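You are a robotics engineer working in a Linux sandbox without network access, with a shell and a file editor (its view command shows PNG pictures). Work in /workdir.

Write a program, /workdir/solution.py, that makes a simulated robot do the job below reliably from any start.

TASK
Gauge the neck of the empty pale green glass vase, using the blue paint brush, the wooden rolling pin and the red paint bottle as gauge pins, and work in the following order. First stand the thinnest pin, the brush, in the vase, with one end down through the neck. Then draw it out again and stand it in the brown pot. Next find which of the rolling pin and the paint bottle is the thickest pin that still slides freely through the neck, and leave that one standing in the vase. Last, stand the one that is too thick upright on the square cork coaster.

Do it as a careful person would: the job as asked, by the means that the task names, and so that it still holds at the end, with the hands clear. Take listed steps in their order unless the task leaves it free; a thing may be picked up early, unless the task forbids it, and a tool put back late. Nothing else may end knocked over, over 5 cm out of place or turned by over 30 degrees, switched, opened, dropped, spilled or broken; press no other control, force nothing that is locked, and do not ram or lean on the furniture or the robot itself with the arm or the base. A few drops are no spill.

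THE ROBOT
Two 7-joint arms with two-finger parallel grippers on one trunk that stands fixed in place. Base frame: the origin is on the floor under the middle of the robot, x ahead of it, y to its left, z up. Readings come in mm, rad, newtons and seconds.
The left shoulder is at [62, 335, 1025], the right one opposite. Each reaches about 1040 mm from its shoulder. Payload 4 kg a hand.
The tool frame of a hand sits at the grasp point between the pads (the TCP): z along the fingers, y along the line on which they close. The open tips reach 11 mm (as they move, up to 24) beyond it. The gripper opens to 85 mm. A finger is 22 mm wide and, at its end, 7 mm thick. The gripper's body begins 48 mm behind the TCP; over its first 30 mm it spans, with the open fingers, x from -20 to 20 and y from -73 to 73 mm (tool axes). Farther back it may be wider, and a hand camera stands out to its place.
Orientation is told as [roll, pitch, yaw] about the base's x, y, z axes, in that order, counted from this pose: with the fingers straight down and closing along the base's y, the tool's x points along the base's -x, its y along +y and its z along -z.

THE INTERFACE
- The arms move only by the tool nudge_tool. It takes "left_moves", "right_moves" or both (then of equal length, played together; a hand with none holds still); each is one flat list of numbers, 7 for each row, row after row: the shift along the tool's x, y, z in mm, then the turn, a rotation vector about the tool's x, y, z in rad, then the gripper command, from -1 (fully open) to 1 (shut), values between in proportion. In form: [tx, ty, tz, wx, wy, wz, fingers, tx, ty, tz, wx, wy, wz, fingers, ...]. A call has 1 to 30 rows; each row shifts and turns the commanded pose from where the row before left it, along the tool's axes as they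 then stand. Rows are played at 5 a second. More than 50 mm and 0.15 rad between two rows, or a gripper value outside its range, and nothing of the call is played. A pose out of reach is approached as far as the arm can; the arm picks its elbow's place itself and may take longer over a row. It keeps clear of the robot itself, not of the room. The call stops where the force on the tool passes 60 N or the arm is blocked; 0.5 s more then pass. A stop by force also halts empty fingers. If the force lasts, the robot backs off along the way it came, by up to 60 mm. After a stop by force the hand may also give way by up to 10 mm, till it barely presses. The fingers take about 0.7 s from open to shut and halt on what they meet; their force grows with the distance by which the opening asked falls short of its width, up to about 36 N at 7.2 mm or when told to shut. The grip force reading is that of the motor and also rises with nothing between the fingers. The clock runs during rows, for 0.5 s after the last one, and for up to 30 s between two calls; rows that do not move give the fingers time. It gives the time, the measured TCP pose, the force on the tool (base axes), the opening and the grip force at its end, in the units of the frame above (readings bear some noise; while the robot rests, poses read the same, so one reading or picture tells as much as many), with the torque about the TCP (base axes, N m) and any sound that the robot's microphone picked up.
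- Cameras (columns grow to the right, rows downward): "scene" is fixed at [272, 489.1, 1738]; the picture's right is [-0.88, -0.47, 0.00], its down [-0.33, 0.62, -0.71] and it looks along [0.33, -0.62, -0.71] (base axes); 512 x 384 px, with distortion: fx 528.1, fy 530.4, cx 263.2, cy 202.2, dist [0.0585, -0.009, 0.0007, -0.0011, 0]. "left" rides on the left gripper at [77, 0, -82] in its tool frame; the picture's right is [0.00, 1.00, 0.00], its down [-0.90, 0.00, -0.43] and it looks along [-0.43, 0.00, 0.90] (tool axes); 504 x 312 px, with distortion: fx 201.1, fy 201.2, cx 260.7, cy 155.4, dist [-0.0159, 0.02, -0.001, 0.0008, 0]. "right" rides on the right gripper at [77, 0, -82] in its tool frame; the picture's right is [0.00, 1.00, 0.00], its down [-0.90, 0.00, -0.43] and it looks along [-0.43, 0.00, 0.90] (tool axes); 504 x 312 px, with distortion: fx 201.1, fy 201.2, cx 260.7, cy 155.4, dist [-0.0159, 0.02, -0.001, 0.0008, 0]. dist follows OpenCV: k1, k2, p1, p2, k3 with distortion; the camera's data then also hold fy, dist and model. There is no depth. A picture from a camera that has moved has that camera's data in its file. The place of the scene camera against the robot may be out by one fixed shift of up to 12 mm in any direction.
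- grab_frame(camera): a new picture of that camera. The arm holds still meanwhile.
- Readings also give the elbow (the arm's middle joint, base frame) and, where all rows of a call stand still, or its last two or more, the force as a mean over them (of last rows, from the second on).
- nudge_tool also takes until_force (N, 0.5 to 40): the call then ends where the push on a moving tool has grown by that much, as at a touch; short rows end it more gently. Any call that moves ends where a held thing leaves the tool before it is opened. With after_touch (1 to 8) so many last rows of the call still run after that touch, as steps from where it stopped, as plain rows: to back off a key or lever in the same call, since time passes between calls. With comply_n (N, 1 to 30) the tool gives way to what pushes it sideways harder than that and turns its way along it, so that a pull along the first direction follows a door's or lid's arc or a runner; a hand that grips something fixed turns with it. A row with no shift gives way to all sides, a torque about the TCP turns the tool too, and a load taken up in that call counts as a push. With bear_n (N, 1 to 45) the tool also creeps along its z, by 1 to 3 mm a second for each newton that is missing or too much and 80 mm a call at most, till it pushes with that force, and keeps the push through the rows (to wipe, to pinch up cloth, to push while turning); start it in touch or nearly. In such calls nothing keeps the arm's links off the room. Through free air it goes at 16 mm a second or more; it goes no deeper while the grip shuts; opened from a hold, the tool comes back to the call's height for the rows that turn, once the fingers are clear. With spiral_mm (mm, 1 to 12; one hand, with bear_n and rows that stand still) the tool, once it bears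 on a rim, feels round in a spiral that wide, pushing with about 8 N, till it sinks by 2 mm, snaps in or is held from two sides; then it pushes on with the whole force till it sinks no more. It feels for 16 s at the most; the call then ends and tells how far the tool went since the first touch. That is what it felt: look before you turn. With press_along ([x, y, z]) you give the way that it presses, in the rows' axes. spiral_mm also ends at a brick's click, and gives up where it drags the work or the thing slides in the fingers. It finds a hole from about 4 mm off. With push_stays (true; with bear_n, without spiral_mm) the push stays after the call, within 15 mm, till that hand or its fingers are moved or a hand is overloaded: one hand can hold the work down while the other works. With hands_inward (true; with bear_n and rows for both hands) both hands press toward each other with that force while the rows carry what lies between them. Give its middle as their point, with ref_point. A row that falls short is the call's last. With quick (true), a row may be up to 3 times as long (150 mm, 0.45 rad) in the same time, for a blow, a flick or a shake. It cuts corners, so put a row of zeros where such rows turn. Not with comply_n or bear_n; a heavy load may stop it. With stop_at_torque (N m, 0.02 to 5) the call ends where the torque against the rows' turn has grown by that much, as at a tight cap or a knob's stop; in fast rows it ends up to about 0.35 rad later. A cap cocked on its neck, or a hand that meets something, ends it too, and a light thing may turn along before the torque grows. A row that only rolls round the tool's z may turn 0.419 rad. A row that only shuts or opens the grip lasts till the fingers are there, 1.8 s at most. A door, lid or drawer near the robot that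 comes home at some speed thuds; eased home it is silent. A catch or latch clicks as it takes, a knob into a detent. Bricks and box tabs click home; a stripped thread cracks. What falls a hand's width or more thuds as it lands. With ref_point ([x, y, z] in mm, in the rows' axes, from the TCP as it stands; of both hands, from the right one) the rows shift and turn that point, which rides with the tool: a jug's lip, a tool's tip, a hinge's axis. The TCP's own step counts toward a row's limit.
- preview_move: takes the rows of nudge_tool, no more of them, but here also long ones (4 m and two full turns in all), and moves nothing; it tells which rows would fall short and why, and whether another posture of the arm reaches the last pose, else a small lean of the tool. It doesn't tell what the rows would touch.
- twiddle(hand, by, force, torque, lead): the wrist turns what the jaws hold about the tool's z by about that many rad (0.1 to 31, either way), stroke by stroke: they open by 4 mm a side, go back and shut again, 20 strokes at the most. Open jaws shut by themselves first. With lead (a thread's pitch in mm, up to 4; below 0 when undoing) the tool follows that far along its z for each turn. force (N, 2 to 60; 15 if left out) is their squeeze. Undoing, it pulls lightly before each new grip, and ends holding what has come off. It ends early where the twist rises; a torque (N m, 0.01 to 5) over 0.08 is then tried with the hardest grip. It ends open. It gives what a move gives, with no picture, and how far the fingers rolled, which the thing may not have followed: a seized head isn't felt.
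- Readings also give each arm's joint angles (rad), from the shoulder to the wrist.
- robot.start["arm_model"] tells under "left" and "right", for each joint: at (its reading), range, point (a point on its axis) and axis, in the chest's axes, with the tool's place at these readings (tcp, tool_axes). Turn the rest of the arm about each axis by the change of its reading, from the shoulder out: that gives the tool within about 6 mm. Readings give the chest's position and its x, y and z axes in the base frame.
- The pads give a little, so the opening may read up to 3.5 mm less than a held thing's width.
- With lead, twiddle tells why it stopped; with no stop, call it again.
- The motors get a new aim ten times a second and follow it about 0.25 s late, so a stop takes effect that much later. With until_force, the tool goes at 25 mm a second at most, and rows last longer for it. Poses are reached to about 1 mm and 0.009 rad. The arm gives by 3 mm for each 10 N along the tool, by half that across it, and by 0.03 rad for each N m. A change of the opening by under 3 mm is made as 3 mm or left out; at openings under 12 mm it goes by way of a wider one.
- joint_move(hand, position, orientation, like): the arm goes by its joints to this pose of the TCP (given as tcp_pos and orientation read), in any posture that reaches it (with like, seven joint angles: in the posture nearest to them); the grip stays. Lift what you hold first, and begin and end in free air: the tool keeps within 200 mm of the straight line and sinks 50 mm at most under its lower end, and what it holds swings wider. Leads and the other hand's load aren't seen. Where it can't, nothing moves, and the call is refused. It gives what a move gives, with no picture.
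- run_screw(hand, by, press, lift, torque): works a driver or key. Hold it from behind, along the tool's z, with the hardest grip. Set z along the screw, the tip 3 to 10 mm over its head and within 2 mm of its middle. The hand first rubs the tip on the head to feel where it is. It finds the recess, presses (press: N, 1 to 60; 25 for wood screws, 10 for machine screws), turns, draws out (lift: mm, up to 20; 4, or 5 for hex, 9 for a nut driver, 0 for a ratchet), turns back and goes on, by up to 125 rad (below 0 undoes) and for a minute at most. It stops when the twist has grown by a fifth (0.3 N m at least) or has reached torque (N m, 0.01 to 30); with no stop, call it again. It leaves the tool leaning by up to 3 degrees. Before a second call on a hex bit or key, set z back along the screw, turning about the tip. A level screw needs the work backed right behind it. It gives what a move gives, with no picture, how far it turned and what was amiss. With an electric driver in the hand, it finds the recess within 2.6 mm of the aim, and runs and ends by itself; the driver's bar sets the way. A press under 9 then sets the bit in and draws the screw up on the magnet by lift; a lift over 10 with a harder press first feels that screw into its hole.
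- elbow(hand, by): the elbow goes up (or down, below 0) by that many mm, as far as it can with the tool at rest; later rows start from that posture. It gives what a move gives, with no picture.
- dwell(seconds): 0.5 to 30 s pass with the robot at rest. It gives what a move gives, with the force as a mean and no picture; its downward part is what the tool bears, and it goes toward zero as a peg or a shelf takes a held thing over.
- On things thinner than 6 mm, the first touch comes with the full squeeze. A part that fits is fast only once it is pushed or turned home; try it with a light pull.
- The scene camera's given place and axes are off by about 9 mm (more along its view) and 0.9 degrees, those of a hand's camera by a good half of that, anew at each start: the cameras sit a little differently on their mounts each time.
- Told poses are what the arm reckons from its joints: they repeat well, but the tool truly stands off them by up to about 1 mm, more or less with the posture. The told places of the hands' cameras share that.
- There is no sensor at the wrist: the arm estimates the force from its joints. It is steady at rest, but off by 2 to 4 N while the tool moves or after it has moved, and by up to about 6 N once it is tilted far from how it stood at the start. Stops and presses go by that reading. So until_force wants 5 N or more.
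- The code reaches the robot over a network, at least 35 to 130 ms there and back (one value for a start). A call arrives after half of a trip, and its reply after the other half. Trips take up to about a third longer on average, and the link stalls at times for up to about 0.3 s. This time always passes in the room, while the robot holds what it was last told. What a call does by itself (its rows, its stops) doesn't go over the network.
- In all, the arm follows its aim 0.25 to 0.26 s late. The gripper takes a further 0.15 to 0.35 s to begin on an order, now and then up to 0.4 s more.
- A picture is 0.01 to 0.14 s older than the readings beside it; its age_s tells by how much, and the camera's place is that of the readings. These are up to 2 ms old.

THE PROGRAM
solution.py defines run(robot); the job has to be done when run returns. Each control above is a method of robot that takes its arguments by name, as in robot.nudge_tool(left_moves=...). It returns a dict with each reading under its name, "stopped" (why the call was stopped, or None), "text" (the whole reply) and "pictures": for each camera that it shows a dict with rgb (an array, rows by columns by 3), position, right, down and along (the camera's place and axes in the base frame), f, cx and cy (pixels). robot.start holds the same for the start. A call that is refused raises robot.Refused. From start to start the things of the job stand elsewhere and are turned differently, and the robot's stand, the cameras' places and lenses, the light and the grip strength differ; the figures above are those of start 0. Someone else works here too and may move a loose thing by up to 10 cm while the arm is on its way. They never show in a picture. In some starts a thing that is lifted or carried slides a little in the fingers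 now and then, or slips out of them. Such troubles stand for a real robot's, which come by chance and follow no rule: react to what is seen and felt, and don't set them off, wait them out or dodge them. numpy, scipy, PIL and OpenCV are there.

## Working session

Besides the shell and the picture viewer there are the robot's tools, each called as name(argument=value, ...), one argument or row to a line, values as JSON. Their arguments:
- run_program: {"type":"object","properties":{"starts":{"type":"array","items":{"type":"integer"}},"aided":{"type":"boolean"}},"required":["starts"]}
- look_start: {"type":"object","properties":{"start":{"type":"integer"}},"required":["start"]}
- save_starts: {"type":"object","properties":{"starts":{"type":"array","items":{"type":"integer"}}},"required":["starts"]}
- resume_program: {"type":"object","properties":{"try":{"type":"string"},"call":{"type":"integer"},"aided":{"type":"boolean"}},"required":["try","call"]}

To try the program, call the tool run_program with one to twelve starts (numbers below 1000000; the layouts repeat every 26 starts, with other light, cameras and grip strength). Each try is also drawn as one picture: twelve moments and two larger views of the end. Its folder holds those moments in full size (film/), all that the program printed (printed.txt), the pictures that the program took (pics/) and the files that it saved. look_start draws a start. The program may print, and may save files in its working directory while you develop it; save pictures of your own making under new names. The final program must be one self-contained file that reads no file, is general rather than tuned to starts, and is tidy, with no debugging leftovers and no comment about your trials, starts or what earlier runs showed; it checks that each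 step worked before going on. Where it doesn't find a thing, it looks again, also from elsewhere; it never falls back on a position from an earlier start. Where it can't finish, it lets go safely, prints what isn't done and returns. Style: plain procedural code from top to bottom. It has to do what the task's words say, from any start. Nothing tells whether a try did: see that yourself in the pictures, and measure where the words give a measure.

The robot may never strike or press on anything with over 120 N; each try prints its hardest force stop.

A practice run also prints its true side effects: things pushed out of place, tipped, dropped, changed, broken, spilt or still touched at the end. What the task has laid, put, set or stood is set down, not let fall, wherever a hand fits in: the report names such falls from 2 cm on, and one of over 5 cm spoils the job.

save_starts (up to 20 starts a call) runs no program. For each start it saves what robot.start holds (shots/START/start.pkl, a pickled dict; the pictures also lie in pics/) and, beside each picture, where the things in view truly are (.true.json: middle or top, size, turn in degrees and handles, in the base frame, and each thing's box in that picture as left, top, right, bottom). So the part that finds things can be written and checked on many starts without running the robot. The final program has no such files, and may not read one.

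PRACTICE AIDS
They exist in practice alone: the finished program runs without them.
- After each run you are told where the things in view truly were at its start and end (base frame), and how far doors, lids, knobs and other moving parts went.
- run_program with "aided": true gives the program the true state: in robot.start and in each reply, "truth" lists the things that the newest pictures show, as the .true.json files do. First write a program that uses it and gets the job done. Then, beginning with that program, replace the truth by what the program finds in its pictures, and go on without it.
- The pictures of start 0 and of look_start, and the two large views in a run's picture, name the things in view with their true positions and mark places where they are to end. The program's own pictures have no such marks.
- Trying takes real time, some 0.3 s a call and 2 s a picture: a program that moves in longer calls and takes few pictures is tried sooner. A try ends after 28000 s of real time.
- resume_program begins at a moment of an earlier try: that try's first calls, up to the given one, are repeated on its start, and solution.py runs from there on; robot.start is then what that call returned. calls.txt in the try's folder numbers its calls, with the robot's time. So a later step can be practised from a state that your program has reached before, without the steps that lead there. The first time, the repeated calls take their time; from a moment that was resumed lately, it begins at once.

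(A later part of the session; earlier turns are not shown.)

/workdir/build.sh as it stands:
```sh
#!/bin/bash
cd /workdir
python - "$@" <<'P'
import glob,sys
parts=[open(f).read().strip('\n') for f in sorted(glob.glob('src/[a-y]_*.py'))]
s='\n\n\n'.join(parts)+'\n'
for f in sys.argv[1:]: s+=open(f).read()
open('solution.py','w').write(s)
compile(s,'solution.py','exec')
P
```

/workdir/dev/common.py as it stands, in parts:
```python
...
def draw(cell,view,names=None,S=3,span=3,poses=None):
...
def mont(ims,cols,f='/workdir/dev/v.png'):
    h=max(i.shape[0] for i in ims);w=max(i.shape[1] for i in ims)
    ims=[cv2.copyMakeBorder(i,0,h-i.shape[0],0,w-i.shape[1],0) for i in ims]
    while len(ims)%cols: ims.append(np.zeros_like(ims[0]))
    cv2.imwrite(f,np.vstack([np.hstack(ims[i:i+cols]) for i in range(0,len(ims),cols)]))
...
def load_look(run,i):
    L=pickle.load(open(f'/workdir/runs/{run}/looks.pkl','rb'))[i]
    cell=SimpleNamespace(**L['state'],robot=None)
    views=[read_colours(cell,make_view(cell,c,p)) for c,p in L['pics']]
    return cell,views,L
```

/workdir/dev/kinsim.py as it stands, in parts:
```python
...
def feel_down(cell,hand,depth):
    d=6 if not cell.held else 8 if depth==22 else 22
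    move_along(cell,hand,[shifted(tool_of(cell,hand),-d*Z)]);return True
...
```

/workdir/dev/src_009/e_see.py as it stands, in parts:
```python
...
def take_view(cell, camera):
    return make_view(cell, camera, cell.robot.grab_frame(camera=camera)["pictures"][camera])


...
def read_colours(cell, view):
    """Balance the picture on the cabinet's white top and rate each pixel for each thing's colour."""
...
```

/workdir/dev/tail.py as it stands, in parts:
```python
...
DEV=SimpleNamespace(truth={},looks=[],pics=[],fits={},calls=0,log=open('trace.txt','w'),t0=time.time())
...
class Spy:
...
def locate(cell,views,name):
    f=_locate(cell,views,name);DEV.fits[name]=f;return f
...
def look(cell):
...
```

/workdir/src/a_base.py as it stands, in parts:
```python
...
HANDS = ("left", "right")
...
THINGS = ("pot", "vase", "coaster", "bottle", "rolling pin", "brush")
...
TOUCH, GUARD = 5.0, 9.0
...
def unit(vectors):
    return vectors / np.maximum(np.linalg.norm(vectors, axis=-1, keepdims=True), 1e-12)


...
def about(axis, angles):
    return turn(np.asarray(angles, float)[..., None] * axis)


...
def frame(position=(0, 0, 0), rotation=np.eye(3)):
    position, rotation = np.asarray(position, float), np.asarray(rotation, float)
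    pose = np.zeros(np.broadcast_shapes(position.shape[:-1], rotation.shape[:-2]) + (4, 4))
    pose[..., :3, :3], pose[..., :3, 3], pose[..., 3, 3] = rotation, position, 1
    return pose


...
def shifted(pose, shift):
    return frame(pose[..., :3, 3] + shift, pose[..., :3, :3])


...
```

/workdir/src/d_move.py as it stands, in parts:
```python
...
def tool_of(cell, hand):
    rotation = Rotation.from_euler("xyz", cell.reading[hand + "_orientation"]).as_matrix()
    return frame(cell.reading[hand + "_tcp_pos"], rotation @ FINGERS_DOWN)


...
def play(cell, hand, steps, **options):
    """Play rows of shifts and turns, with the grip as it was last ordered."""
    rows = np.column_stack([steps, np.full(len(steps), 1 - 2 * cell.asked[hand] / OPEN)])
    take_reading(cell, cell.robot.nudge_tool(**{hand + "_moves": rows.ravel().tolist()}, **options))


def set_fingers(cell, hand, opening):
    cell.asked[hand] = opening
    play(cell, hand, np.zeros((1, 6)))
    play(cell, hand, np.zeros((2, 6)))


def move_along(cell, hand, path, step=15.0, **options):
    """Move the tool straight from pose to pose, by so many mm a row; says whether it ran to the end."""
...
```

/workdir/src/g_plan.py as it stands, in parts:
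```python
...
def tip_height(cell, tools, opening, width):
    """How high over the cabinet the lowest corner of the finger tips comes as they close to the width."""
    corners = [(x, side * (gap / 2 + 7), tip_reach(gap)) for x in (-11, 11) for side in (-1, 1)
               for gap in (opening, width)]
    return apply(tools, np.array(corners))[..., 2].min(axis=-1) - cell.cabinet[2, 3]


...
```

```bash
cd /workdir; sed -n '84,92p' runs/012_start7/calls.txt | cut -c1-200; cat > dev/exp1.py <<'E'

def restore(robot,run,i):
    L=pickle.load(open(f'/workdir/runs/{run}/looks.pkl','rb'))[i]
    cell=SimpleNamespace(**L['state'],robot=Spy(robot));cell.things=L['after'];cell.reading=robot.start
    return cell
def run(robot):
    cell=restore(robot,'012_start7',8);hand='right'
    base=tool_of(cell,hand)
    move_along(cell,hand,[shifted(base,30*Z)],5.0)
    for variant,z,roll,dip in [(1,58,6,0),(2,58,6,0),(2,58,12,0),(2,58,0,15),(2,58,0,30),(2,58,6,15),(2,58,12,15),(2,100,12,15),(2,100,18,15),(2,130,12,30),(2,172,6,30),(2,172,12,30),(2,172,18,30)]:
        try:
            set_fingers(cell,hand,28);look(cell)
            P=cell.things['brush'];a=unit(P[:3,2]*[1,1,0]);p=P[:3,3]+P[:3,2]*z
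            y=np.cross(Z,a);y*=np.sign(y@base[:3,1])
            R=np.column_stack([np.cross(y,-Z),y,-Z])
            out=unit((p-[62,-335,0])*[1,1,0])
            Rr=about(a,np.radians(roll));Rr=Rr if (Rr@-Z)@out>0 else Rr.T
            Rd=about(y,np.radians(dip));Rd=Rd if (Rd@-Z)@out>0 else Rd.T
            R=Rr@Rd@R
            g=frame(p,R)@frame(-19*Z)
            g=shifted(g,-(tip_height(cell,g,28,8)-6)*Z)
            ok=move_along(cell,hand,[shifted(g,20*Z),g],5.0,until_force=GUARD)
            t=feel_down(cell,hand,14);z0=tool_of(cell,hand)[2,3];h0=tip_height(cell,tool_of(cell,hand),28,28)
            if variant==2:
                set_fingers(cell,hand,15)
                play(cell,hand,np.zeros((4,6)),bear_n=6)
            z1=tool_of(cell,hand)[2,3];F=cell.reading[hand+'_contact_force']
            set_fingers(cell,hand,0);z2=tool_of(cell,hand)[2,3];w=cell.reading[hand+'_grip_width']
            down=tool_of(cell,hand)
            move_along(cell,hand,[shifted(down,25*Z)],5.0);w2=cell.reading[hand+'_grip_width']
            DEV.truth={};cell.robot.grab_frame(camera='left');T=DEV.truth.get('brush')
            move_along(cell,hand,[shifted(down,1*Z)],3.0)
            set_fingers(cell,hand,28)
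            move_along(cell,hand,[shifted(down,25*Z)],5.0)
            print(f'V{variant} z{z} r{roll} d{dip} reach{ok} touch{t} tip{h0:.1f} z0 {z0:.1f} z1 {z1-z0:+.1f} z2 {z2-z0:+.1f} F{F} w {w} {w2}',T and (T['centre'],T['foot_top_z']))
        except Trouble as e: print('trouble',e)
E
./build.sh dev/tail.py dev/exp1.py
```

```text
84 137.7 s nudge_tool
85 138.5 s nudge_tool
86 138.6 s grab_frame
87 138.7 s grab_frame
88 138.8 s grab_frame
89 140.8 s nudge_tool
90 141.8 s nudge_tool
91 143.6 s nudge_tool
92 144.6 s nudge_tool
```

resume_program(
  try="012_start7",
  call=88,
  aided=true,
)

```text
start 7: the program ran to its end; ended at 427 s after 232 calls; force stops 0; side effects: none; picture: runs/013_start7/film.png
truly, at the start (base frame, mm): paint brush middle [644.0, -102.0, 934.0], turned 61.0 degrees; daisy vase top [729.0, 120.0, 935.0], turned -51.0 degrees; pinch pot top [581.0, 77.0, 935.0], turned 100.0 degrees; rolling pin middle [778.0, -70.0, 947.0], turned 45.0 degrees; paint bottle middle [790.0, -266.0, 1016.0], turned -24.0 degrees; cork coaster middle [861.0, -119.0, 932.0], turned -65.0 degrees; glazed pot middle [581.0, 77.0, 965.0], turned 100.0 degrees; daisy vase middle [729.0, 120.0, 998.0], turned -51.0 degrees
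truly, at the end (base frame, mm): paint brush middle [725.0, -37.0, 933.0], turned 57.0 degrees; daisy vase top [729.0, 120.0, 935.0], turned -51.0 degrees; pinch pot top [581.0, 77.0, 935.0], turned 100.0 degrees; rolling pin middle [778.0, -70.0, 947.0], turned 45.0 degrees; paint bottle middle [790.0, -266.0, 1016.0], turned -24.0 degrees; cork coaster middle [861.0, -119.0, 932.0], turned -65.0 degrees; daisy vase middle [729.0, 120.0, 998.0], turned -51.0 degrees; glazed pot middle [581.0, 77.0, 965.0], turned 100.0 degrees; dried heather trough middle [1004.0, 227.0, 853.0], turned -45.0 degrees; bunch of daisies middle [765.0, 424.0, 948.0], turned -45.0 degrees
V1 z58 r6 d0 reachTrue touchTrue tip0.9 z0 955.9 z1 +0.0 z2 +4.2 F[-1.4, 1.0, 0.0] w 0.0 0.0 ([717.0, -41.0, 933.0], [929.0, 938.0])
V2 z58 r6 d0 reachTrue touchTrue tip1.1 z0 956.0 z1 -0.2 z2 -0.7 F[-1.7, -1.5, 6.9] w 6.2 6.2 ([717.0, -42.0, 952.0], [946.0, 958.0])
V2 z58 r12 d0 reachTrue touchTrue tip0.8 z0 957.5 z1 -0.9 z2 +2.3 F[-4.4, -0.8, 5.9] w 0.0 0.0 ([716.0, -38.0, 933.0], [929.0, 938.0])
V2 z58 r0 d15 reachTrue touchTrue tip1.2 z0 956.2 z1 +0.5 z2 +0.3 F[-2.4, -1.7, 4.9] w 6.6 6.6 ([712.0, -35.0, 955.0], [949.0, 962.0])
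V2 z58 r0 d30 reachTrue touchTrue tip1.1 z0 956.3 z1 +0.3 z2 +0.4 F[-2.1, -1.5, 3.9] w 6.6 6.6 ([713.0, -35.0, 955.0], [949.0, 961.0])
V2 z58 r6 d15 reachTrue touchTrue tip0.8 z0 957.8 z1 -0.2 z2 -0.5 F[-3.7, -2.1, 4.9] w 5.9 5.9 ([713.0, -37.0, 955.0], [948.0, 961.0])
V2 z58 r12 d15 reachTrue touchTrue tip0.5 z0 959.2 z1 -0.9 z2 -1.9 F[-5.1, -2.6, 6.3] w 6.2 6.2 ([714.0, -36.0, 955.0], [948.0, 962.0])
V2 z100 r12 d15 reachTrue touchTrue tip0.7 z0 959.4 z1 -0.8 z2 -1.8 F[-2.7, -1.3, 4.7] w 6.6 6.6 ([715.0, -37.0, 954.0], [948.0, 961.0])
V2 z100 r18 d15 reachTrue touchTrue tip0.3 z0 960.5 z1 -1.5 z2 -2.8 F[-2.4, -1.6, 4.6] w 6.2 6.2 ([719.0, -37.0, 955.0], [949.0, 962.0])
V2 z130 r12 d30 reachTrue touchTrue tip0.5 z0 959.5 z1 -0.8 z2 -1.6 F[-5.3, -1.8, 3.5] w 7.0 7.0 ([720.0, -37.0, 954.0], [948.0, 961.0])
V2 z172 r6 d30 reachTrue touchTrue tip0.9 z0 958.2 z1 +0.0 z2 -0.8 F[-3.6, -2.5, 5.7] w 8.6 8.6 ([721.0, -36.0, 953.0], [946.0, 960.0])
V2 z172 r12 d30 reachTrue touchTrue tip0.5 z0 959.5 z1 -0.7 z2 -1.4 F[-3.4, -0.5, 4.0] w 8.2 7.4 ([722.0, -36.0, 953.0], [946.0, 959.0])
V2 z172 r18 d30 reachTrue touchTrue tip0.4 z0 960.8 z1 -1.4 z2 -2.7 F[-2.6, -1.2, 4.3] w 7.4 7.4 ([726.0, -37.0, 955.0], [948.0, 961.0])
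```

```bash
cd /workdir; for s in 0 1 2 3 4 5 6 8 9 10 11; do echo "== $s"; grep -v 'EXTRA\|TEXT' runs/012_start$s/trace.txt | grep -m1 -A22 '^> pick' | grep 'plan \|LOOK 4\|w [0-9]\.' | cut -c1-140 | head -3; done
```

```text
== 0
  plan right c1.9 h172 dip-0 dn e0 r0
LOOK 4 #65 3.5s pot [-1,0,-1] s0.96 d0.4 | vas [-1,1,-1] s0.89 d0.3 | coa [-2,1,-1] s0.99 d0.7 | bot UNSEEN [-1,0,-1] s0.05 d28.6 t0/0 | rol
  #66 t104 nudge r n1 ufNone [639.2 -49.3 954.8] F [-0.2  0.8 -1.3] w 7.7 35.9 q [ 0.5  0.9 -0.   0.7  0.   1.5  0.2] 
== 1
  plan right c2.1 h172 dip-0 dn e0 r0
LOOK 4 #61 2.3s pot [0,1,2] s0.67 d0.3 | vas [-1,0,2] s0.96 d0.4 | coa [-1,0,2] s1.00 d0.4 | bot [-2,0,2] s0.80 d0.8 t0/0 | rol [-2,0,2] s0.
  #62 t106 nudge r n1 ufNone [ 576.3 -106.1  955. ] F [-0.1  0.5 -0.2] w 7.8 25.0 q [ 0.4  0.7 -0.   1.2  0.   1.3  0.6] 
== 2
  plan right c1.3 h172 dip-0 dn e0 r0
LOOK 4 #61 2.6s pot [0,0,-3] s0.64 d0.4 | vas [0,1,-3] s0.95 d0.2 | coa [3,-1,-3] s0.89 d0.2 | bot UNSEEN [1,1,-3] s0.35 d3.5 t0/0 | rol [3,
  #62 t107 nudge r n1 ufNone [602.2 -21.8 954.9] F [0.2 1.  0.8] w 7.6 23.9 q [ 0.5  0.8 -0.   0.9  0.   1.4  0.1] 
== 3
  plan right c3.0 h172 dip-0 up e1 r0
LOOK 4 #60 3.7s pot [0,-1,-1] s0.70 d0.7 | vas [1,-1,-1] s0.99 d0.4 | coa [0,-3,-1] s0.98 d0.5 | bot [0,-2,-1] s0.78 d0.8 t0/0 | rol [1,-1,-
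  #61 t93 nudge r n1 ufNone [ 638.7 -121.9  954.5] F [-1.2  0.4  0.3] w 7.1 21.7 q [ 0.3  0.8 -0.   0.9  0.   1.4  2. ] 
== 4
  plan right c1.3 h172 dip-0 dn e0 r0
LOOK 4 #63 1.9s pot [0,1,0] s0.67 d0.3 | vas [0,1,0] s0.86 d0.3 | coa [0,1,0] s1.00 d0.4 | bot [-1,1,0] s0.48 d1.4 t0/0 | rol [-1,2,0] s0.87
  #64 t102 nudge r n1 ufNone [625.8 -65.1 954.7] F [ 1.  -0.4  1.3] w 7.5 21.5 q [ 0.4  0.8 -0.   0.9  0.   1.4  0.4] 
== 5
  plan left c3.3 h172 dip-0 up e1 r0
LOOK 4 #65 2.6s pot [0,-1,0] s0.88 d0.4 | vas [0,0,0] s1.00 d0.3 | coa [0,0,0] s1.00 d0.4 | bot [1,-1,0] s0.80 d0.3 t0/0 | rol [0,0,0] s0.91
  #66 t106 nudge l n1 ufNone [567.7 -12.2 954.9] F [ 1.4  2.  -0.8] w 6.3 19.5 q [ 0.6  0.8 -0.   0.9  0.   1.4  1.8] 
== 6
  plan right c4.6 h172 dip-0 dn e1 r-6
LOOK 4 #64 2.3s pot [0,1,0] s0.79 d0.2 | vas [0,0,0] s0.85 d0.4 | coa [-1,-2,0] s0.84 d0.5 | bot [-1,1,0] s0.75 d0.6 t0/0 | rol [0,1,0] s0.7
  #65 t103 nudge r n1 ufNone [595.7  10.5 956.1] F [-0.2 -0.5 -0.3] w 6.5 19.4 q [ 0.5  0.8  0.   0.9 -0.1  1.4 -0.3] 
== 8
  plan left c5.9 h170 dip-7 up e1 r0
LOOK 4 #66 2.5s pot [1,0,-2] s0.73 d0.4 | vas [1,1,-2] s0.66 d0.7 | coa [1,-1,-2] s0.96 d0.8 | bot [-1,-1,-2] s0.83 d0.7 t0/0 | rol [1,0,-2]
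  #67 t103 nudge l n1 ufNone [690.9  77.1 955.6] F [-1.6 -0.5 -0.9] w 6.4 26.6 q [ 0.4  0.9 -0.   0.7 -0.   1.4  0.4] 
== 9
  plan left c3.5 h172 dip-0 dn e0 r-6
LOOK 4 #67 1.9s pot [1,-1,-1] s0.42 d0.6 | vas [1,0,-1] s0.81 d0.3 | coa [1,-1,-1] s0.98 d0.3 | bot [1,0,-1] s0.82 d0.9 t0/0 | rol [2,-1,-1]
  #68 t110 nudge l n1 ufNone [709.9 103.9 956.7] F [ 0.3 -1.4  0.4] w 7.6 34.4 q [ 0.3  0.9 -0.   0.6 -0.   1.4  1.7] 
== 10
  plan right c1.1 h172 dip-0 dn e0 r0
LOOK 4 #63 2.7s pot [0,0,0] s0.64 d0.3 | vas [-1,0,0] s0.94 d0.3 | coa [0,0,0] s0.96 d0.5 | bot [0,0,0] s0.82 d0.7 t0/0 | rol [0,-1,0] s0.74
  #64 t103 nudge r n1 ufNone [501.3 -86.  954.4] F [ 0.8  1.3 -0.2] w 7.7 20.4 q [ 0.5  0.5 -0.   1.4  0.   1.2  0.7] 
== 11
  plan right c2.9 h172 dip-0 dn e0 r6
LOOK 4 #65 3.1s pot [-1,-1,-1] s0.70 d0.4 | vas UNSEEN [0,1,-1] s0.07 d7.7 | coa [2,-1,-1] s0.98 d0.7 | bot [1,-1,-1] s0.50 d0.4 t0/0 | rol 
  #66 t106 nudge r n1 ufNone [ 694.8 -138.6  956.1] F [-1.9 -0.7  0.6] w 7.6 21.6 q [ 0.3  0.9 -0.   0.7  0.1  1.5  0.5] 
```

```bash
cd /workdir; python - <<'P'
s=open('dev/exp1.py').read()
s=s.replace("'012_start7',8","'012_start10',4")
a=s.index("[(1,58,6,0)");b=s.index("]:",a)
s=s[:a]+"[(2,z,r,d) for z in (172,58) for r in (0,6,12,18) for d in (0,7,15,30)]:"+s[b+2:]
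s=s.replace("set_fingers(cell,hand,28);look(cell)","set_fingers(cell,hand,28);cell.things['brush']=locate(cell,[read_colours(cell,take_view(cell,c)) for c in HANDS],'brush').pose")
open('dev/exp2.py','w').write(s)
P
./build.sh dev/tail.py dev/exp2.py
```

```text
(no output)
```

resume_program(
  try="012_start10",
  call=63,
  aided=true,
)

```text
start 10: the program ran to its end; ended at 804 s after 545 calls; force stops 0; side effects: none; picture: runs/014_start10/film.png
truly, at the start (base frame, mm): paint brush middle [524.0, -33.0, 934.0], turned -113.0 degrees; daisy vase top [629.0, 142.0, 935.0], turned 119.0 degrees; pinch pot top [395.0, 26.0, 935.0], turned -127.0 degrees; rolling pin middle [666.0, -94.0, 947.0], turned -151.0 degrees; paint bottle middle [714.0, -246.0, 1016.0], turned 107.0 degrees; cork coaster middle [919.0, -113.0, 932.0], turned -78.0 degrees; glazed pot middle [395.0, 26.0, 965.0], turned -127.0 degrees; daisy vase middle [629.0, 142.0, 998.0], turned 119.0 degrees
truly, at the end (base frame, mm): paint brush middle [556.0, -43.0, 933.0], turned -120.0 degrees; daisy vase top [629.0, 142.0, 935.0], turned 119.0 degrees; rolling pin middle [666.0, -94.0, 947.0], turned -151.0 degrees; paint bottle middle [714.0, -246.0, 1016.0], turned 107.0 degrees; cork coaster middle [919.0, -113.0, 932.0], turned -78.0 degrees; daisy vase middle [629.0, 142.0, 998.0], turned 119.0 degrees; glazed pot middle [395.0, 26.0, 965.0], turned -127.0 degrees; bunch of daisies middle [694.0, 424.0, 948.0], turned -45.0 degrees; dried heather trough middle [933.0, 227.0, 853.0], turned -45.0 degrees
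0.4, 6.8] w 0.0 0.0 ([542.0, -39.0, 933.0], [929.0, 938.0])
V2 z172 r18 d15 reachTrue touchTrue tip-1.0 z0 960.3 z1 -1.9 z2 -3.0 F[-1.5, 0.8, 6.6] w 7.7 7.7 ([545.0, -41.0, 958.0], [953.0, 962.0])
V2 z172 r18 d30 reachTrue touchTrue tip-1.1 z0 960.6 z1 -1.4 z2 -2.7 F[-3.1, 0.1, 4.9] w 7.7 7.7 ([549.0, -41.0, 958.0], [954.0, 963.0])
V2 z58 r0 d0 reachTrue touchTrue tip-0.6 z0 953.5 z1 +0.5 z2 +0.5 F[0.0, -0.2, 5.9] w 7.1 7.1 ([547.0, -42.0, 955.0], [950.0, 960.0])
V2 z58 r0 d7 reachTrue touchTrue tip-0.7 z0 954.6 z1 +0.4 z2 +0.7 F[0.1, -2.1, 6.7] w 7.1 6.5 ([545.0, -41.0, 954.0], [949.0, 960.0])
V2 z58 r0 d15 reachTrue touchTrue tip-0.7 z0 955.5 z1 +0.5 z2 +0.7 F[-0.5, -1.3, 5.8] w 7.1 7.1 ([545.0, -41.0, 955.0], [951.0, 960.0])
V2 z58 r0 d30 reachTrue touchTrue tip-0.4 z0 956.1 z1 +0.5 z2 +0.3 F[-1.2, -2.3, 5.7] w 7.1 7.1 ([545.0, -39.0, 956.0], [952.0, 961.0])
V2 z58 r6 d0 reachFalse touchTrue tip3.5 z0 960.0 z1 -2.8 z2 -0.3 F[0.1, -1.8, 4.1] w 0.0 0.0 ([546.0, -40.0, 933.0], [929.0, 938.0])
V2 z58 r6 d7 reachTrue touchTrue tip-1.0 z0 956.2 z1 -0.1 z2 -0.7 F[-0.7, 0.5, 5.1] w 6.5 6.5 ([546.0, -41.0, 956.0], [950.0, 962.0])
V2 z58 r6 d15 reachTrue touchTrue tip-1.1 z0 957.1 z1 -0.2 z2 -0.5 F[-1.0, -1.8, 6.0] w 6.5 6.5 ([545.0, -39.0, 956.0], [950.0, 962.0])
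V2 z58 r6 d30 reachTrue touchTrue tip-0.8 z0 957.7 z1 -0.3 z2 -0.6 F[-2.0, -2.0, 5.6] w 7.1 7.1 ([544.0, -39.0, 957.0], [952.0, 961.0])
V2 z58 r12 d0 reachTrue touchTrue tip7.7 z0 965.9 z1 -4.1 z2 -4.9 F[0.1, 0.1, 2.7] w 0.0 0.0 ([544.0, -39.0, 933.0], [929.0, 938.0])
V2 z58 r12 d7 reachTrue touchTrue tip-1.2 z0 957.9 z1 -0.8 z2 -1.8 F[-1.3, 0.6, 5.9] w 6.5 6.5 ([545.0, -39.0, 957.0], [952.0, 962.0])
V2 z58 r12 d15 reachTrue touchTrue tip-1.0 z0 959.1 z1 -1.2 z2 -2.1 F[-1.4, 0.6, 6.0] w 6.5 6.5 ([547.0, -41.0, 956.0], [951.0, 961.0])
V2 z58 r12 d30 reachTrue touchTrue tip-0.9 z0 959.4 z1 -1.3 z2 -2.0 F[-1.7, -0.3, 4.8] w 6.5 6.5 ([548.0, -40.0, 957.0], [953.0, 962.0])
V2 z58 r18 d0 reachTrue touchTrue tip4.3 z0 964.1 z1 -2.6 z2 -2.1 F[-0.8, -0.5, 4.4] w 0.0 0.0 ([548.0, -40.0, 933.0], [929.0, 938.0])
V2 z58 r18 d7 reachTrue touchTrue tip-1.5 z0 959.0 z1 -1.5 z2 -2.6 F[-1.7, -0.1, 6.4] w 6.0 6.0 ([549.0, -42.0, 956.0], [951.0, 961.0])
V2 z58 r18 d15 reachTrue touchTrue tip-1.2 z0 960.3 z1 -1.7 z2 -3.3 F[-1.9, -0.9, 5.8] w 6.0 6.0 ([554.0, -43.0, 957.0], [952.0, 961.0])
V2 z58 r18 d30 reachTrue touchTrue tip-1.1 z0 960.5 z1 -1.5 z2 -3.0 F[-3.0, -0.8, 5.3] w 6.5 6.5 ([557.0, -44.0, 957.0], [952.0, 961.0])
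```

```bash
cd /workdir; cut -c1-110 runs/014_start10/printed.txt | head -20; grep -n 'stopped' runs/014_start10/trace.txt | grep 'uf9' | cut -c1-250
```

```text
V2 z172 r0 d0 reachTrue touchTrue tip-0.7 z0 953.5 z1 +0.7 z2 +0.6 F[-0.9, -0.6, 6.1] w 7.7 7.7 ([524.0, -33.0
V2 z172 r0 d7 reachTrue touchTrue tip-0.8 z0 954.5 z1 +0.5 z2 +0.8 F[0.3, 0.3, 6.0] w 7.7 7.7 ([525.0, -32.0, 
V2 z172 r0 d15 reachTrue touchTrue tip-0.3 z0 955.9 z1 +0.4 z2 +0.0 F[-1.5, -0.6, 6.6] w 8.3 8.3 ([526.0, -32.
V2 z172 r0 d30 reachTrue touchTrue tip-0.5 z0 956.0 z1 +0.5 z2 +0.6 F[-1.0, -1.5, 3.6] w 8.3 8.3 ([527.0, -31.
V2 z172 r6 d0 reachTrue touchTrue tip-1.0 z0 955.2 z1 -0.1 z2 -0.6 F[-0.2, 1.3, 6.0] w 8.3 8.3 ([528.0, -33.0,
V2 z172 r6 d7 reachTrue touchTrue tip-1.1 z0 956.2 z1 -0.1 z2 -0.1 F[0.3, 0.1, 5.9] w 7.7 7.7 ([527.0, -32.0, 
V2 z172 r6 d15 reachTrue touchTrue tip-0.9 z0 957.3 z1 -0.2 z2 -0.7 F[-1.8, -1.6, 6.7] w 8.3 8.3 ([525.0, -31.
V2 z172 r6 d30 reachTrue touchTrue tip-0.7 z0 957.7 z1 -0.2 z2 -0.4 F[-2.1, -2.1, 5.7] w 8.3 8.3 ([527.0, -31.
V2 z172 r12 d0 reachTrue touchTrue tip-1.0 z0 957.0 z1 -1.0 z2 -1.8 F[-0.7, 0.0, 6.6] w 8.0 8.0 ([527.0, -32.0
V2 z172 r12 d7 reachTrue touchTrue tip-1.0 z0 958.1 z1 -0.8 z2 -1.8 F[0.0, 0.1, 6.3] w 8.0 0.0 ([529.0, -34.0,
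V2 z172 r12 d15 reachTrue touchTrue tip-1.1 z0 958.9 z1 -0.7 z2 -1.9 F[-0.5, 0.5, 6.0] w 7.7 7.7 ([528.0, -34.
V2 z172 r12 d30 reachTrue touchTrue tip-0.8 z0 959.5 z1 -1.3 z2 -1.6 F[-2.2, -1.5, 6.0] w 8.0 7.7 ([531.0, -35
V2 z172 r18 d0 reachTrue touchTrue tip-1.4 z0 958.2 z1 -1.6 z2 +1.0 F[-1.1, 2.0, 6.6] w 0.0 0.0 ([536.0, -37.0
V2 z172 r18 d7 reachTrue touchTrue tip-1.4 z0 959.2 z1 -1.5 z2 +1.0 F[-1.7, -0.4, 6.8] w 0.0 0.0 ([542.0, -39.
V2 z172 r18 d15 reachTrue touchTrue tip-1.0 z0 960.3 z1 -1.9 z2 -3.0 F[-1.5, 0.8, 6.6] w 7.7 7.7 ([545.0, -41.
V2 z172 r18 d30 reachTrue touchTrue tip-1.1 z0 960.6 z1 -1.4 z2 -2.7 F[-3.1, 0.1, 4.9] w 7.7 7.7 ([549.0, -41.
V2 z58 r0 d0 reachTrue touchTrue tip-0.6 z0 953.5 z1 +0.5 z2 +0.5 F[0.0, -0.2, 5.9] w 7.1 7.1 ([547.0, -42.0, 
V2 z58 r0 d7 reachTrue touchTrue tip-0.7 z0 954.6 z1 +0.4 z2 +0.7 F[0.1, -2.1, 6.7] w 7.1 6.5 ([545.0, -41.0, 
V2 z58 r0 d15 reachTrue touchTrue tip-0.7 z0 955.5 z1 +0.5 z2 +0.7 F[-0.5, -1.3, 5.8] w 7.1 7.1 ([545.0, -41.0
V2 z58 r0 d30 reachTrue touchTrue tip-0.4 z0 956.1 z1 +0.5 z2 +0.3 F[-1.2, -2.3, 5.7] w 7.1 7.1 ([545.0, -39.0
324:  #346 t551 nudge r n16 uf9.0 [566.4  13.7 965.7] F [0.8 0.4 1.8] w 28.4 0.1 q [ 0.6  0.7 -0.1  1.   0.2  1.3  0.5] stopped in row 16 (right hand): the force on the tool changed by as much as was asked (hand on the other arm); the commanded pose 
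```

```bash
cd /workdir; cat runs/012_start1/printed.txt; grep -v 'EXTRA\|TEXT' runs/012_start1/trace.txt | grep 'LOOK\|^!\|^> stand\|^> check' | tail -62 | cut -c1-260
```

```text
Done: find the things.
Done: stand the brush in the vase.
Done: draw the brush out and stand it in the pot.
The bottle is too thick: the neck stops it 16 mm down.
Done: try the bottle in the neck.
Done: put the bottle aside.
Mishap: the rolling pin slipped out of the fingers.
Done: slide the rolling pin through the neck and leave it in the vase.
Mishap: the pot has moved.
Mishap: the bottle does not stand at the coaster.
Mishap: the rolling pin has moved.
Mishap: the brush has moved.
Mishap: the bottle does not stand at the coaster.
Mishap: the bottle does not stand at the coaster.
Mishap: the pot has moved.
Done: stand the bottle on the coaster.
Done: check the result with the hands clear.
LOOK 36 #263 2.1s pot [-1,0,2] s0.94 d0.6 | vas [-1,0,2] s0.97 d0.3 | coa [-2,-1,2] s0.85 d0.4 | bot [-2,-1,2] s0.81 d0.9 t0/0 | rol* [-2,0,2] s0.95 d0.4 t177/93 | bru [-1,2,3] s0.79 d6.9 t39/78
LOOK 37 #267 2.2s pot [-1,0,2] s0.95 d0.6 | vas [-1,0,2] s0.97 d0.3 | coa [-2,-1,2] s0.89 d0.4 | bot [-2,-1,2] s0.82 d1.0 t0/0 | rol* [-2,-1,2] s0.91 d0.4 t180/90 | bru [-1,2,2] s0.78 d6.8 t39/78
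LOOK 38 #271 2.0s pot [-1,0,2] s0.93 d0.6 | vas [-1,0,2] s0.99 d0.3 | coa [-2,-1,2] s0.86 d0.4 | bot [-2,-1,2] s0.81 d0.9 t0/0 | rol* [-1,0,1] s0.92 d0.4 t180/90 | bru [0,2,2] s0.73 d6.4 t39/78
LOOK 39 #278 1.7s pot [-1,0,2] s1.00 d0.6 | vas [-1,0,2] s0.98 d0.3 | coa [-2,-1,2] s0.97 d0.4 | bot [-2,-1,2] s0.80 d0.8 t0/0 | rol* [-2,-1,2] s0.73 d0.7 t180/90 | bru UNSEEN [0,2,2] s0.25 d9.4 t39/78
LOOK 40 #286 2.2s pot [-1,0,2] s0.95 d0.5 | vas [-1,0,2] s0.87 d0.3 | coa [-2,-1,2] s0.87 d0.4 | bot [-2,-1,2] s0.81 d0.9 t0/0 | rol [-2,-2,2] s0.69 d0.6 t180/90 | bru UNSEEN [0,2,2] s0.00 d10.0 t39/78
> stand ['bottle', 'coaster'] # 286
LOOK 41 #289 2.0s pot [-1,0,2] s0.95 d0.5 | vas [-1,0,2] s0.86 d0.3 | coa [-2,-1,2] s0.88 d0.4 | bot [-2,-1,2] s0.81 d0.9 t0/0 | rol [-3,-2,2] s0.68 d0.6 t180/90 | bru UNSEEN [0,2,2] s0.00 d10.0 t39/78
LOOK 42 #300 1.7s pot [-1,0,2] s0.85 d0.6 | vas [-2,-1,2] s0.98 d0.5 | coa [-1,0,2] s0.99 d0.3 | bot [-1,0,2] s0.64 d0.5 t0/0 | rol [-3,-2,2] s0.83 d2.6 t180/90 | bru [0,1,2] s0.87 d7.4 t39/78
LOOK 43 #304 1.7s pot [-1,0,2] s0.84 d0.6 | vas [-2,-1,2] s0.98 d0.5 | coa [-1,0,2] s0.95 d0.3 | bot [-2,1,2] s0.67 d0.4 t0/0 | rol [-3,-3,1] s0.85 d2.7 t180/90 | bru [0,1,2] s0.87 d7.4 t39/78
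LOOK 44 #308 1.9s pot [-1,0,2] s0.84 d0.6 | vas [-2,-1,2] s0.98 d0.5 | coa [-1,0,2] s0.96 d0.5 | bot [-2,1,2] s0.55 d0.3 t0/0 | rol [-3,-3,1] s0.83 d2.8 t179/90 | bru [0,1,2] s0.87 d7.4 t39/78
LOOK 45 #316 1.9s pot UNSEEN [-1,0,2] s0.00 d30.0 | vas [-2,0,2] s0.53 d0.8 | coa [-1,0,2] s1.00 d0.6 | bot* [-3,0,1] s0.62 d1.5 t0/0 | rol UNSEEN [-3,-3,1] s0.05 d8.5 t180/90 | bru UNSEEN [0,1,3] s0.10 d8.5 t39/78
LOOK 46 #320 1.8s pot ? s0.49 d1.0 | vas [-2,0,2] s0.53 d0.7 | coa [-1,0,2] s0.90 d0.7 | bot* [-2,0,0] s0.56 d3.5 t0/0 | rol UNSEEN [-3,-3,1] s0.07 d9.1 t180/90 | bru UNSEEN [0,1,3] s0.10 d8.5 t39/78
LOOK 47 #324 1.6s pot ? s0.47 d1.0 | vas [-1,0,2] s0.45 d0.7 | coa [-1,0,2] s0.93 d0.7 | bot* [-2,0,0] s0.58 d3.5 t0/0 | rol UNSEEN [-3,-3,1] s0.05 d8.5 t180/90 | bru UNSEEN [0,1,3] s0.23 d8.4 t39/78
LOOK 48 #328 1.6s pot ? s0.45 d1.0 | vas [-2,0,2] s0.45 d0.7 | coa [-1,0,2] s0.90 d0.7 | bot* [-2,0,-1] s0.64 d3.5 t0/0 | rol UNSEEN [-3,-3,1] s0.05 d8.1 t180/90 | bru UNSEEN [0,1,3] s0.23 d8.4 t39/78
!  line_up the pot has moved
!  lower the pot has moved
!  stand the pot has moved
> stand ['bottle', 'coaster'] # 329
LOOK 49 #335 2.0s pot UNSEEN [364,-171,2] s0.26 d1.1 | vas [-1,1,2] s0.60 d0.4 | coa [-2,0,2] s0.94 d0.6 | bot* [-2,-1,1] s0.62 d1.2 t0/0 | rol UNSEEN [-3,-3,1] s0.15 d7.8 t179/90 | bru [0,1,3] s0.80 d6.3 t39/78
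LOOK 50 #339 1.7s pot UNSEEN [364,-171,2] s0.31 d1.2 | vas [-1,1,2] s0.60 d0.4 | coa [-1,0,2] s0.92 d0.7 | bot* [-2,0,0] s0.65 d2.0 t0/0 | rol UNSEEN [-3,-3,1] s0.15 d7.8 t179/90 | bru [0,1,3] s0.78 d6.2 t39/78
LOOK 51 #345 1.7s pot UNSEEN [363,-171,2] s0.38 d1.2 | vas [-1,1,2] s0.60 d0.4 | coa [-1,0,2] s0.71 d0.8 | bot* [-2,0,-1] s0.68 d1.5 t0/0 | rol UNSEEN [-3,-3,1] s0.15 d7.8 t179/90 | bru [-1,1,3] s0.78 d6.3 t39/78
LOOK 52 #353 2.0s pot UNSEEN [363,-171,2] s0.26 d0.7 | vas [-1,1,2] s0.60 d0.4 | coa [-2,1,2] s0.99 d0.4 | bot [-3,1,2] s0.78 d0.4 t0/0 | rol [-91,-317,-126] s0.68 d2.2 t90/90 | bru [-1,1,3] s0.78 d6.4 t39/78
!  stand the bottle does not stand at the coaster
> stand ['bottle', 'coaster'] # 353
LOOK 53 #356 2.2s pot UNSEEN [363,-171,2] s0.26 d0.6 | vas [-1,1,2] s0.60 d0.4 | coa [-2,1,2] s0.99 d0.4 | bot [-3,1,2] s0.80 d0.4 t0/0 | rol [-91,-317,-126] s0.68 d2.3 t90/90 | bru [-1,1,3] s0.78 d6.4 t39/78
LOOK 54 #364 1.8s pot UNSEEN [363,-171,2] s0.29 d0.6 | vas [-1,1,2] s0.87 d0.4 | coa [-3,1,2] s0.97 d0.3 | bot [-3,1,2] s0.70 d0.5 t0/0 | rol [-3,-2,2] s0.77 d2.7 t0/90 | bru UNSEEN [-1,1,3] s0.00 d10.0 t39/78
!  pick the rolling pin has moved
!  stand the rolling pin has moved
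> stand ['bottle', 'coaster'] # 366
LOOK 55 #369 1.8s pot UNSEEN [363,-171,2] s0.32 d0.6 | vas [-1,1,2] s0.93 d0.4 | coa [-2,1,2] s0.96 d0.3 | bot [-3,1,2] s0.77 d0.5 t0/0 | rol [-3,-2,2] s0.78 d2.6 t0/90 | bru UNSEEN [-1,1,3] s0.00 d10.0 t39/78
LOOK 56 #376 1.7s pot UNSEEN [363,-171,2] s0.29 d0.6 | vas [-1,0,2] s0.97 d0.5 | coa [-2,1,2] s0.95 d0.3 | bot [-3,1,2] s0.79 d0.4 t0/0 | rol [-3,-2,1] s0.84 d2.6 t0/90 | bru [-68,-55,-91] s0.97 d1.5 t90/78
!  pick the brush has moved
!  stand the brush has moved
> stand ['bottle', 'coaster'] # 378
LOOK 57 #381 2.2s pot UNSEEN [363,-171,2] s0.28 d0.6 | vas [-1,0,2] s0.98 d0.5 | coa [-2,1,2] s0.95 d0.4 | bot [-3,1,2] s0.79 d0.4 t0/0 | rol [-3,-3,1] s0.82 d3.2 t0/90 | bru [-67,-55,-91] s1.00 d1.3 t90/78
LOOK 58 #388 1.9s pot UNSEEN [363,-171,2] s0.29 d0.6 | vas [-1,0,2] s0.95 d0.5 | coa [-3,0,2] s0.98 d0.3 | bot [-3,0,2] s0.79 d0.4 t0/0 | rol [-3,-3,1] s0.83 d2.6 t0/90 | bru [-67,-55,-91] s0.99 d1.3 t90/78
LOOK 59 #392 1.8s pot UNSEEN [363,-171,2] s0.38 d0.6 | vas [-1,0,2] s0.98 d0.5 | coa [-2,0,2] s0.91 d0.3 | bot [-3,1,2] s0.72 d0.4 t0/0 | rol [-3,-3,1] s0.82 d2.6 t0/90 | bru [-67,-55,-91] s0.97 d1.6 t90/78
LOOK 60 #396 1.8s pot [363,-172,2] s0.43 d0.9 | vas [-1,0,2] s0.97 d0.4 | coa [-2,0,2] s0.65 d0.9 | bot [-3,1,2] s0.58 d0.4 t0/0 | rol [-3,-3,1] s0.84 d2.7 t0/90 | bru [-66,-55,-91] s0.97 d1.7 t90/78
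LOOK 61 #404 1.7s pot UNSEEN [364,-172,2] s0.24 d1.0 | vas [-1,0,2] s0.97 d0.5 | coa [-2,0,2] s1.00 d0.5 | bot* [-2,-1,2] s0.60 d1.2 t0/0 | rol [-3,-3,1] s0.84 d3.7 t0/90 | bru [-66,-55,-91] s0.76 d1.3 t90/78
LOOK 62 #408 1.8s pot UNSEEN [364,-172,2] s0.36 d1.0 | vas [-1,0,2] s0.97 d0.5 | coa [-2,0,2] s0.92 d0.5 | bot* [-2,-1,2] s0.55 d1.0 t0/0 | rol [-4,-3,1] s0.82 d3.9 t1/90 | bru [-66,-55,-91] s0.75 d1.3 t90/78
LOOK 63 #414 1.8s pot UNSEEN [363,-172,2] s0.38 d1.0 | vas [-1,0,2] s0.95 d0.4 | coa [-2,0,2] s0.70 d0.7 | bot* [-2,-1,3] s0.56 d1.0 t0/0 | rol [-4,-3,0] s0.82 d2.6 t1/90 | bru [-66,-55,-91] s0.75 d1.5 t90/78
LOOK 64 #422 1.8s pot UNSEEN [364,-172,2] s0.27 d0.6 | vas [-1,0,2] s0.95 d0.5 | coa [-2,0,2] s0.95 d0.3 | bot [-2,-1,2] s0.69 d0.4 t0/0 | rol [-4,-3,0] s0.87 d2.6 t0/90 | bru [-66,-55,-91] s0.73 d1.4 t90/78
!  stand the bottle does not stand at the coaster
> stand ['bottle', 'coaster'] # 422
LOOK 65 #425 2.0s pot UNSEEN [364,-172,2] s0.26 d0.6 | vas [-1,0,2] s0.97 d0.4 | coa [-2,0,2] s0.96 d0.3 | bot [-3,-1,2] s0.69 d0.4 t0/0 | rol [-4,-4,0] s0.86 d2.8 t1/90 | bru [-66,-55,-91] s0.75 d1.2 t90/78
LOOK 66 #434 1.8s pot UNSEEN [363,-172,2] s0.30 d0.6 | vas UNSEEN [-1,0,2] s0.17 d2.1 | coa [-1,1,2] s0.86 d0.6 | bot [-3,-1,1] s0.76 d1.9 t4/0 | rol UNSEEN [-4,-4,0] s0.00 d11.9 t1/90 | bru UNSEEN [-66,-55,-91] s0.33 d8.0 t90/78
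LOOK 67 #438 1.8s pot UNSEEN ? s0.35 d0.5 | vas UNSEEN [-1,0,2] s0.05 d30.0 | coa [-1,1,2] s0.77 d0.6 | bot [-3,-1,1] s0.70 d0.5 t4/0 | rol UNSEEN [-4,-4,0] s0.00 d11.9 t1/90 | bru [-66,-55,-91] s0.43 d5.5 t90/78
LOOK 68 #442 1.8s pot UNSEEN ? s0.38 d0.5 | vas UNSEEN [-1,0,2] s0.07 d8.1 | coa [-1,1,2] s0.45 d1.0 | bot [-3,0,1] s0.55 d0.5 t4/0 | rol UNSEEN [-4,-4,0] s0.00 d11.9 t1/90 | bru [-66,-55,-91] s0.45 d5.1 t90/78
LOOK 69 #450 1.7s pot UNSEEN ? s0.32 d1.2 | vas [-1,0,2] s0.45 d0.8 | coa [-1,1,2] s1.00 d0.6 | bot* [-3,-1,4] s0.52 d2.0 t0/2 | rol UNSEEN [-4,-4,0] s0.00 d11.9 t1/90 | bru UNSEEN [-66,-55,-91] s0.05 d41.9 t90/78
LOOK 70 #454 1.7s pot UNSEEN ? s0.35 d1.0 | vas [-2,0,2] s0.45 d0.8 | coa [0,0,2] s0.82 d0.6 | bot* [-3,-1,5] s0.53 d2.2 t0/2 | rol UNSEEN [-4,-4,0] s0.00 d11.9 t1/90 | bru UNSEEN [-66,-55,-91] s0.05 d41.8 t90/78
LOOK 71 #460 1.8s pot UNSEEN ? s0.38 d1.0 | vas [-1,0,2] s0.45 d0.7 | coa UNSEEN [0,1,2] s0.38 d0.9 | bot* [-3,-1,4] s0.52 d2.3 t0/2 | rol UNSEEN [-4,-4,0] s0.00 d11.9 t1/90 | bru UNSEEN [-66,-55,-91] s0.07 d41.8 t90/78
LOOK 72 #468 1.9s pot UNSEEN ? s0.32 d0.5 | vas [-1,1,2] s0.45 d0.8 | coa [0,0,2] s0.77 d0.6 | bot [-3,-1,1] s0.74 d2.0 t4/0 | rol UNSEEN [-4,-3,0] s0.03 d10.9 t1/90 | bru UNSEEN [-66,-55,-91] s0.05 d41.9 t90/78
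!  stand the bottle does not stand at the coaster
> stand ['bottle', 'coaster'] # 468
LOOK 73 #471 2.0s pot UNSEEN ? s0.33 d0.5 | vas [-1,1,2] s0.45 d0.8 | coa [0,0,2] s0.75 d0.6 | bot [-3,-1,1] s0.76 d0.6 t4/0 | rol UNSEEN [-4,-4,0] s0.00 d11.9 t1/90 | bru UNSEEN [-66,-55,-91] s0.03 d41.8 t90/78
LOOK 74 #478 1.7s pot [-1,0,2] s0.85 d0.6 | vas [-1,0,2] s0.95 d0.4 | coa [-1,1,2] s0.60 d0.6 | bot [-4,0,1] s0.74 d0.6 t4/0 | rol [-4,-4,0] s0.78 d2.6 t1/90 | bru [-32,-27,-91] s0.78 d2.8 t90/78
!  pick the pot has moved
!  stand the pot has moved
> stand ['bottle', 'coaster'] # 480
LOOK 75 #483 1.8s pot [-1,0,2] s0.85 d0.6 | vas [-1,0,2] s0.95 d0.4 | coa [-1,1,2] s0.64 d0.5 | bot [-4,0,1] s0.70 d0.5 t4/0 | rol [-4,-4,0] s0.82 d2.6 t1/90 | bru [-32,-28,-91] s0.80 d2.7 t90/78
> check_result [] # 483
LOOK 76 #489 1.8s pot [-1,0,2] s0.81 d0.4 | vas [-1,0,2] s0.95 d0.3 | coa [-2,0,2] s0.88 d0.4 | bot [-1,-1,-2] s0.79 d0.5 t0/0 | rol [-1,0,1] s0.65 d0.9 t1/90 | bru [-1,0,2] s0.77 d1.3 t39/78
```

```bash
cd /workdir; cat > dev/t8.py <<'E'
exec(open('/workdir/dev/common.py').read())
ims=[]
for i,n in ((46,'pot'),(52,'rolling pin')):
    cell,views,L=load_look('012_start1',i)
    for m in THINGS: cell.things[m]=L['after'][m]
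    for v in views: ims.append(cv2.resize(draw(cell,v,[n],S=2),None,fx=0.66,fy=0.66,interpolation=cv2.INTER_AREA))
mont(ims,3)
E
python dev/t8.py
```

```text
(no output)
```

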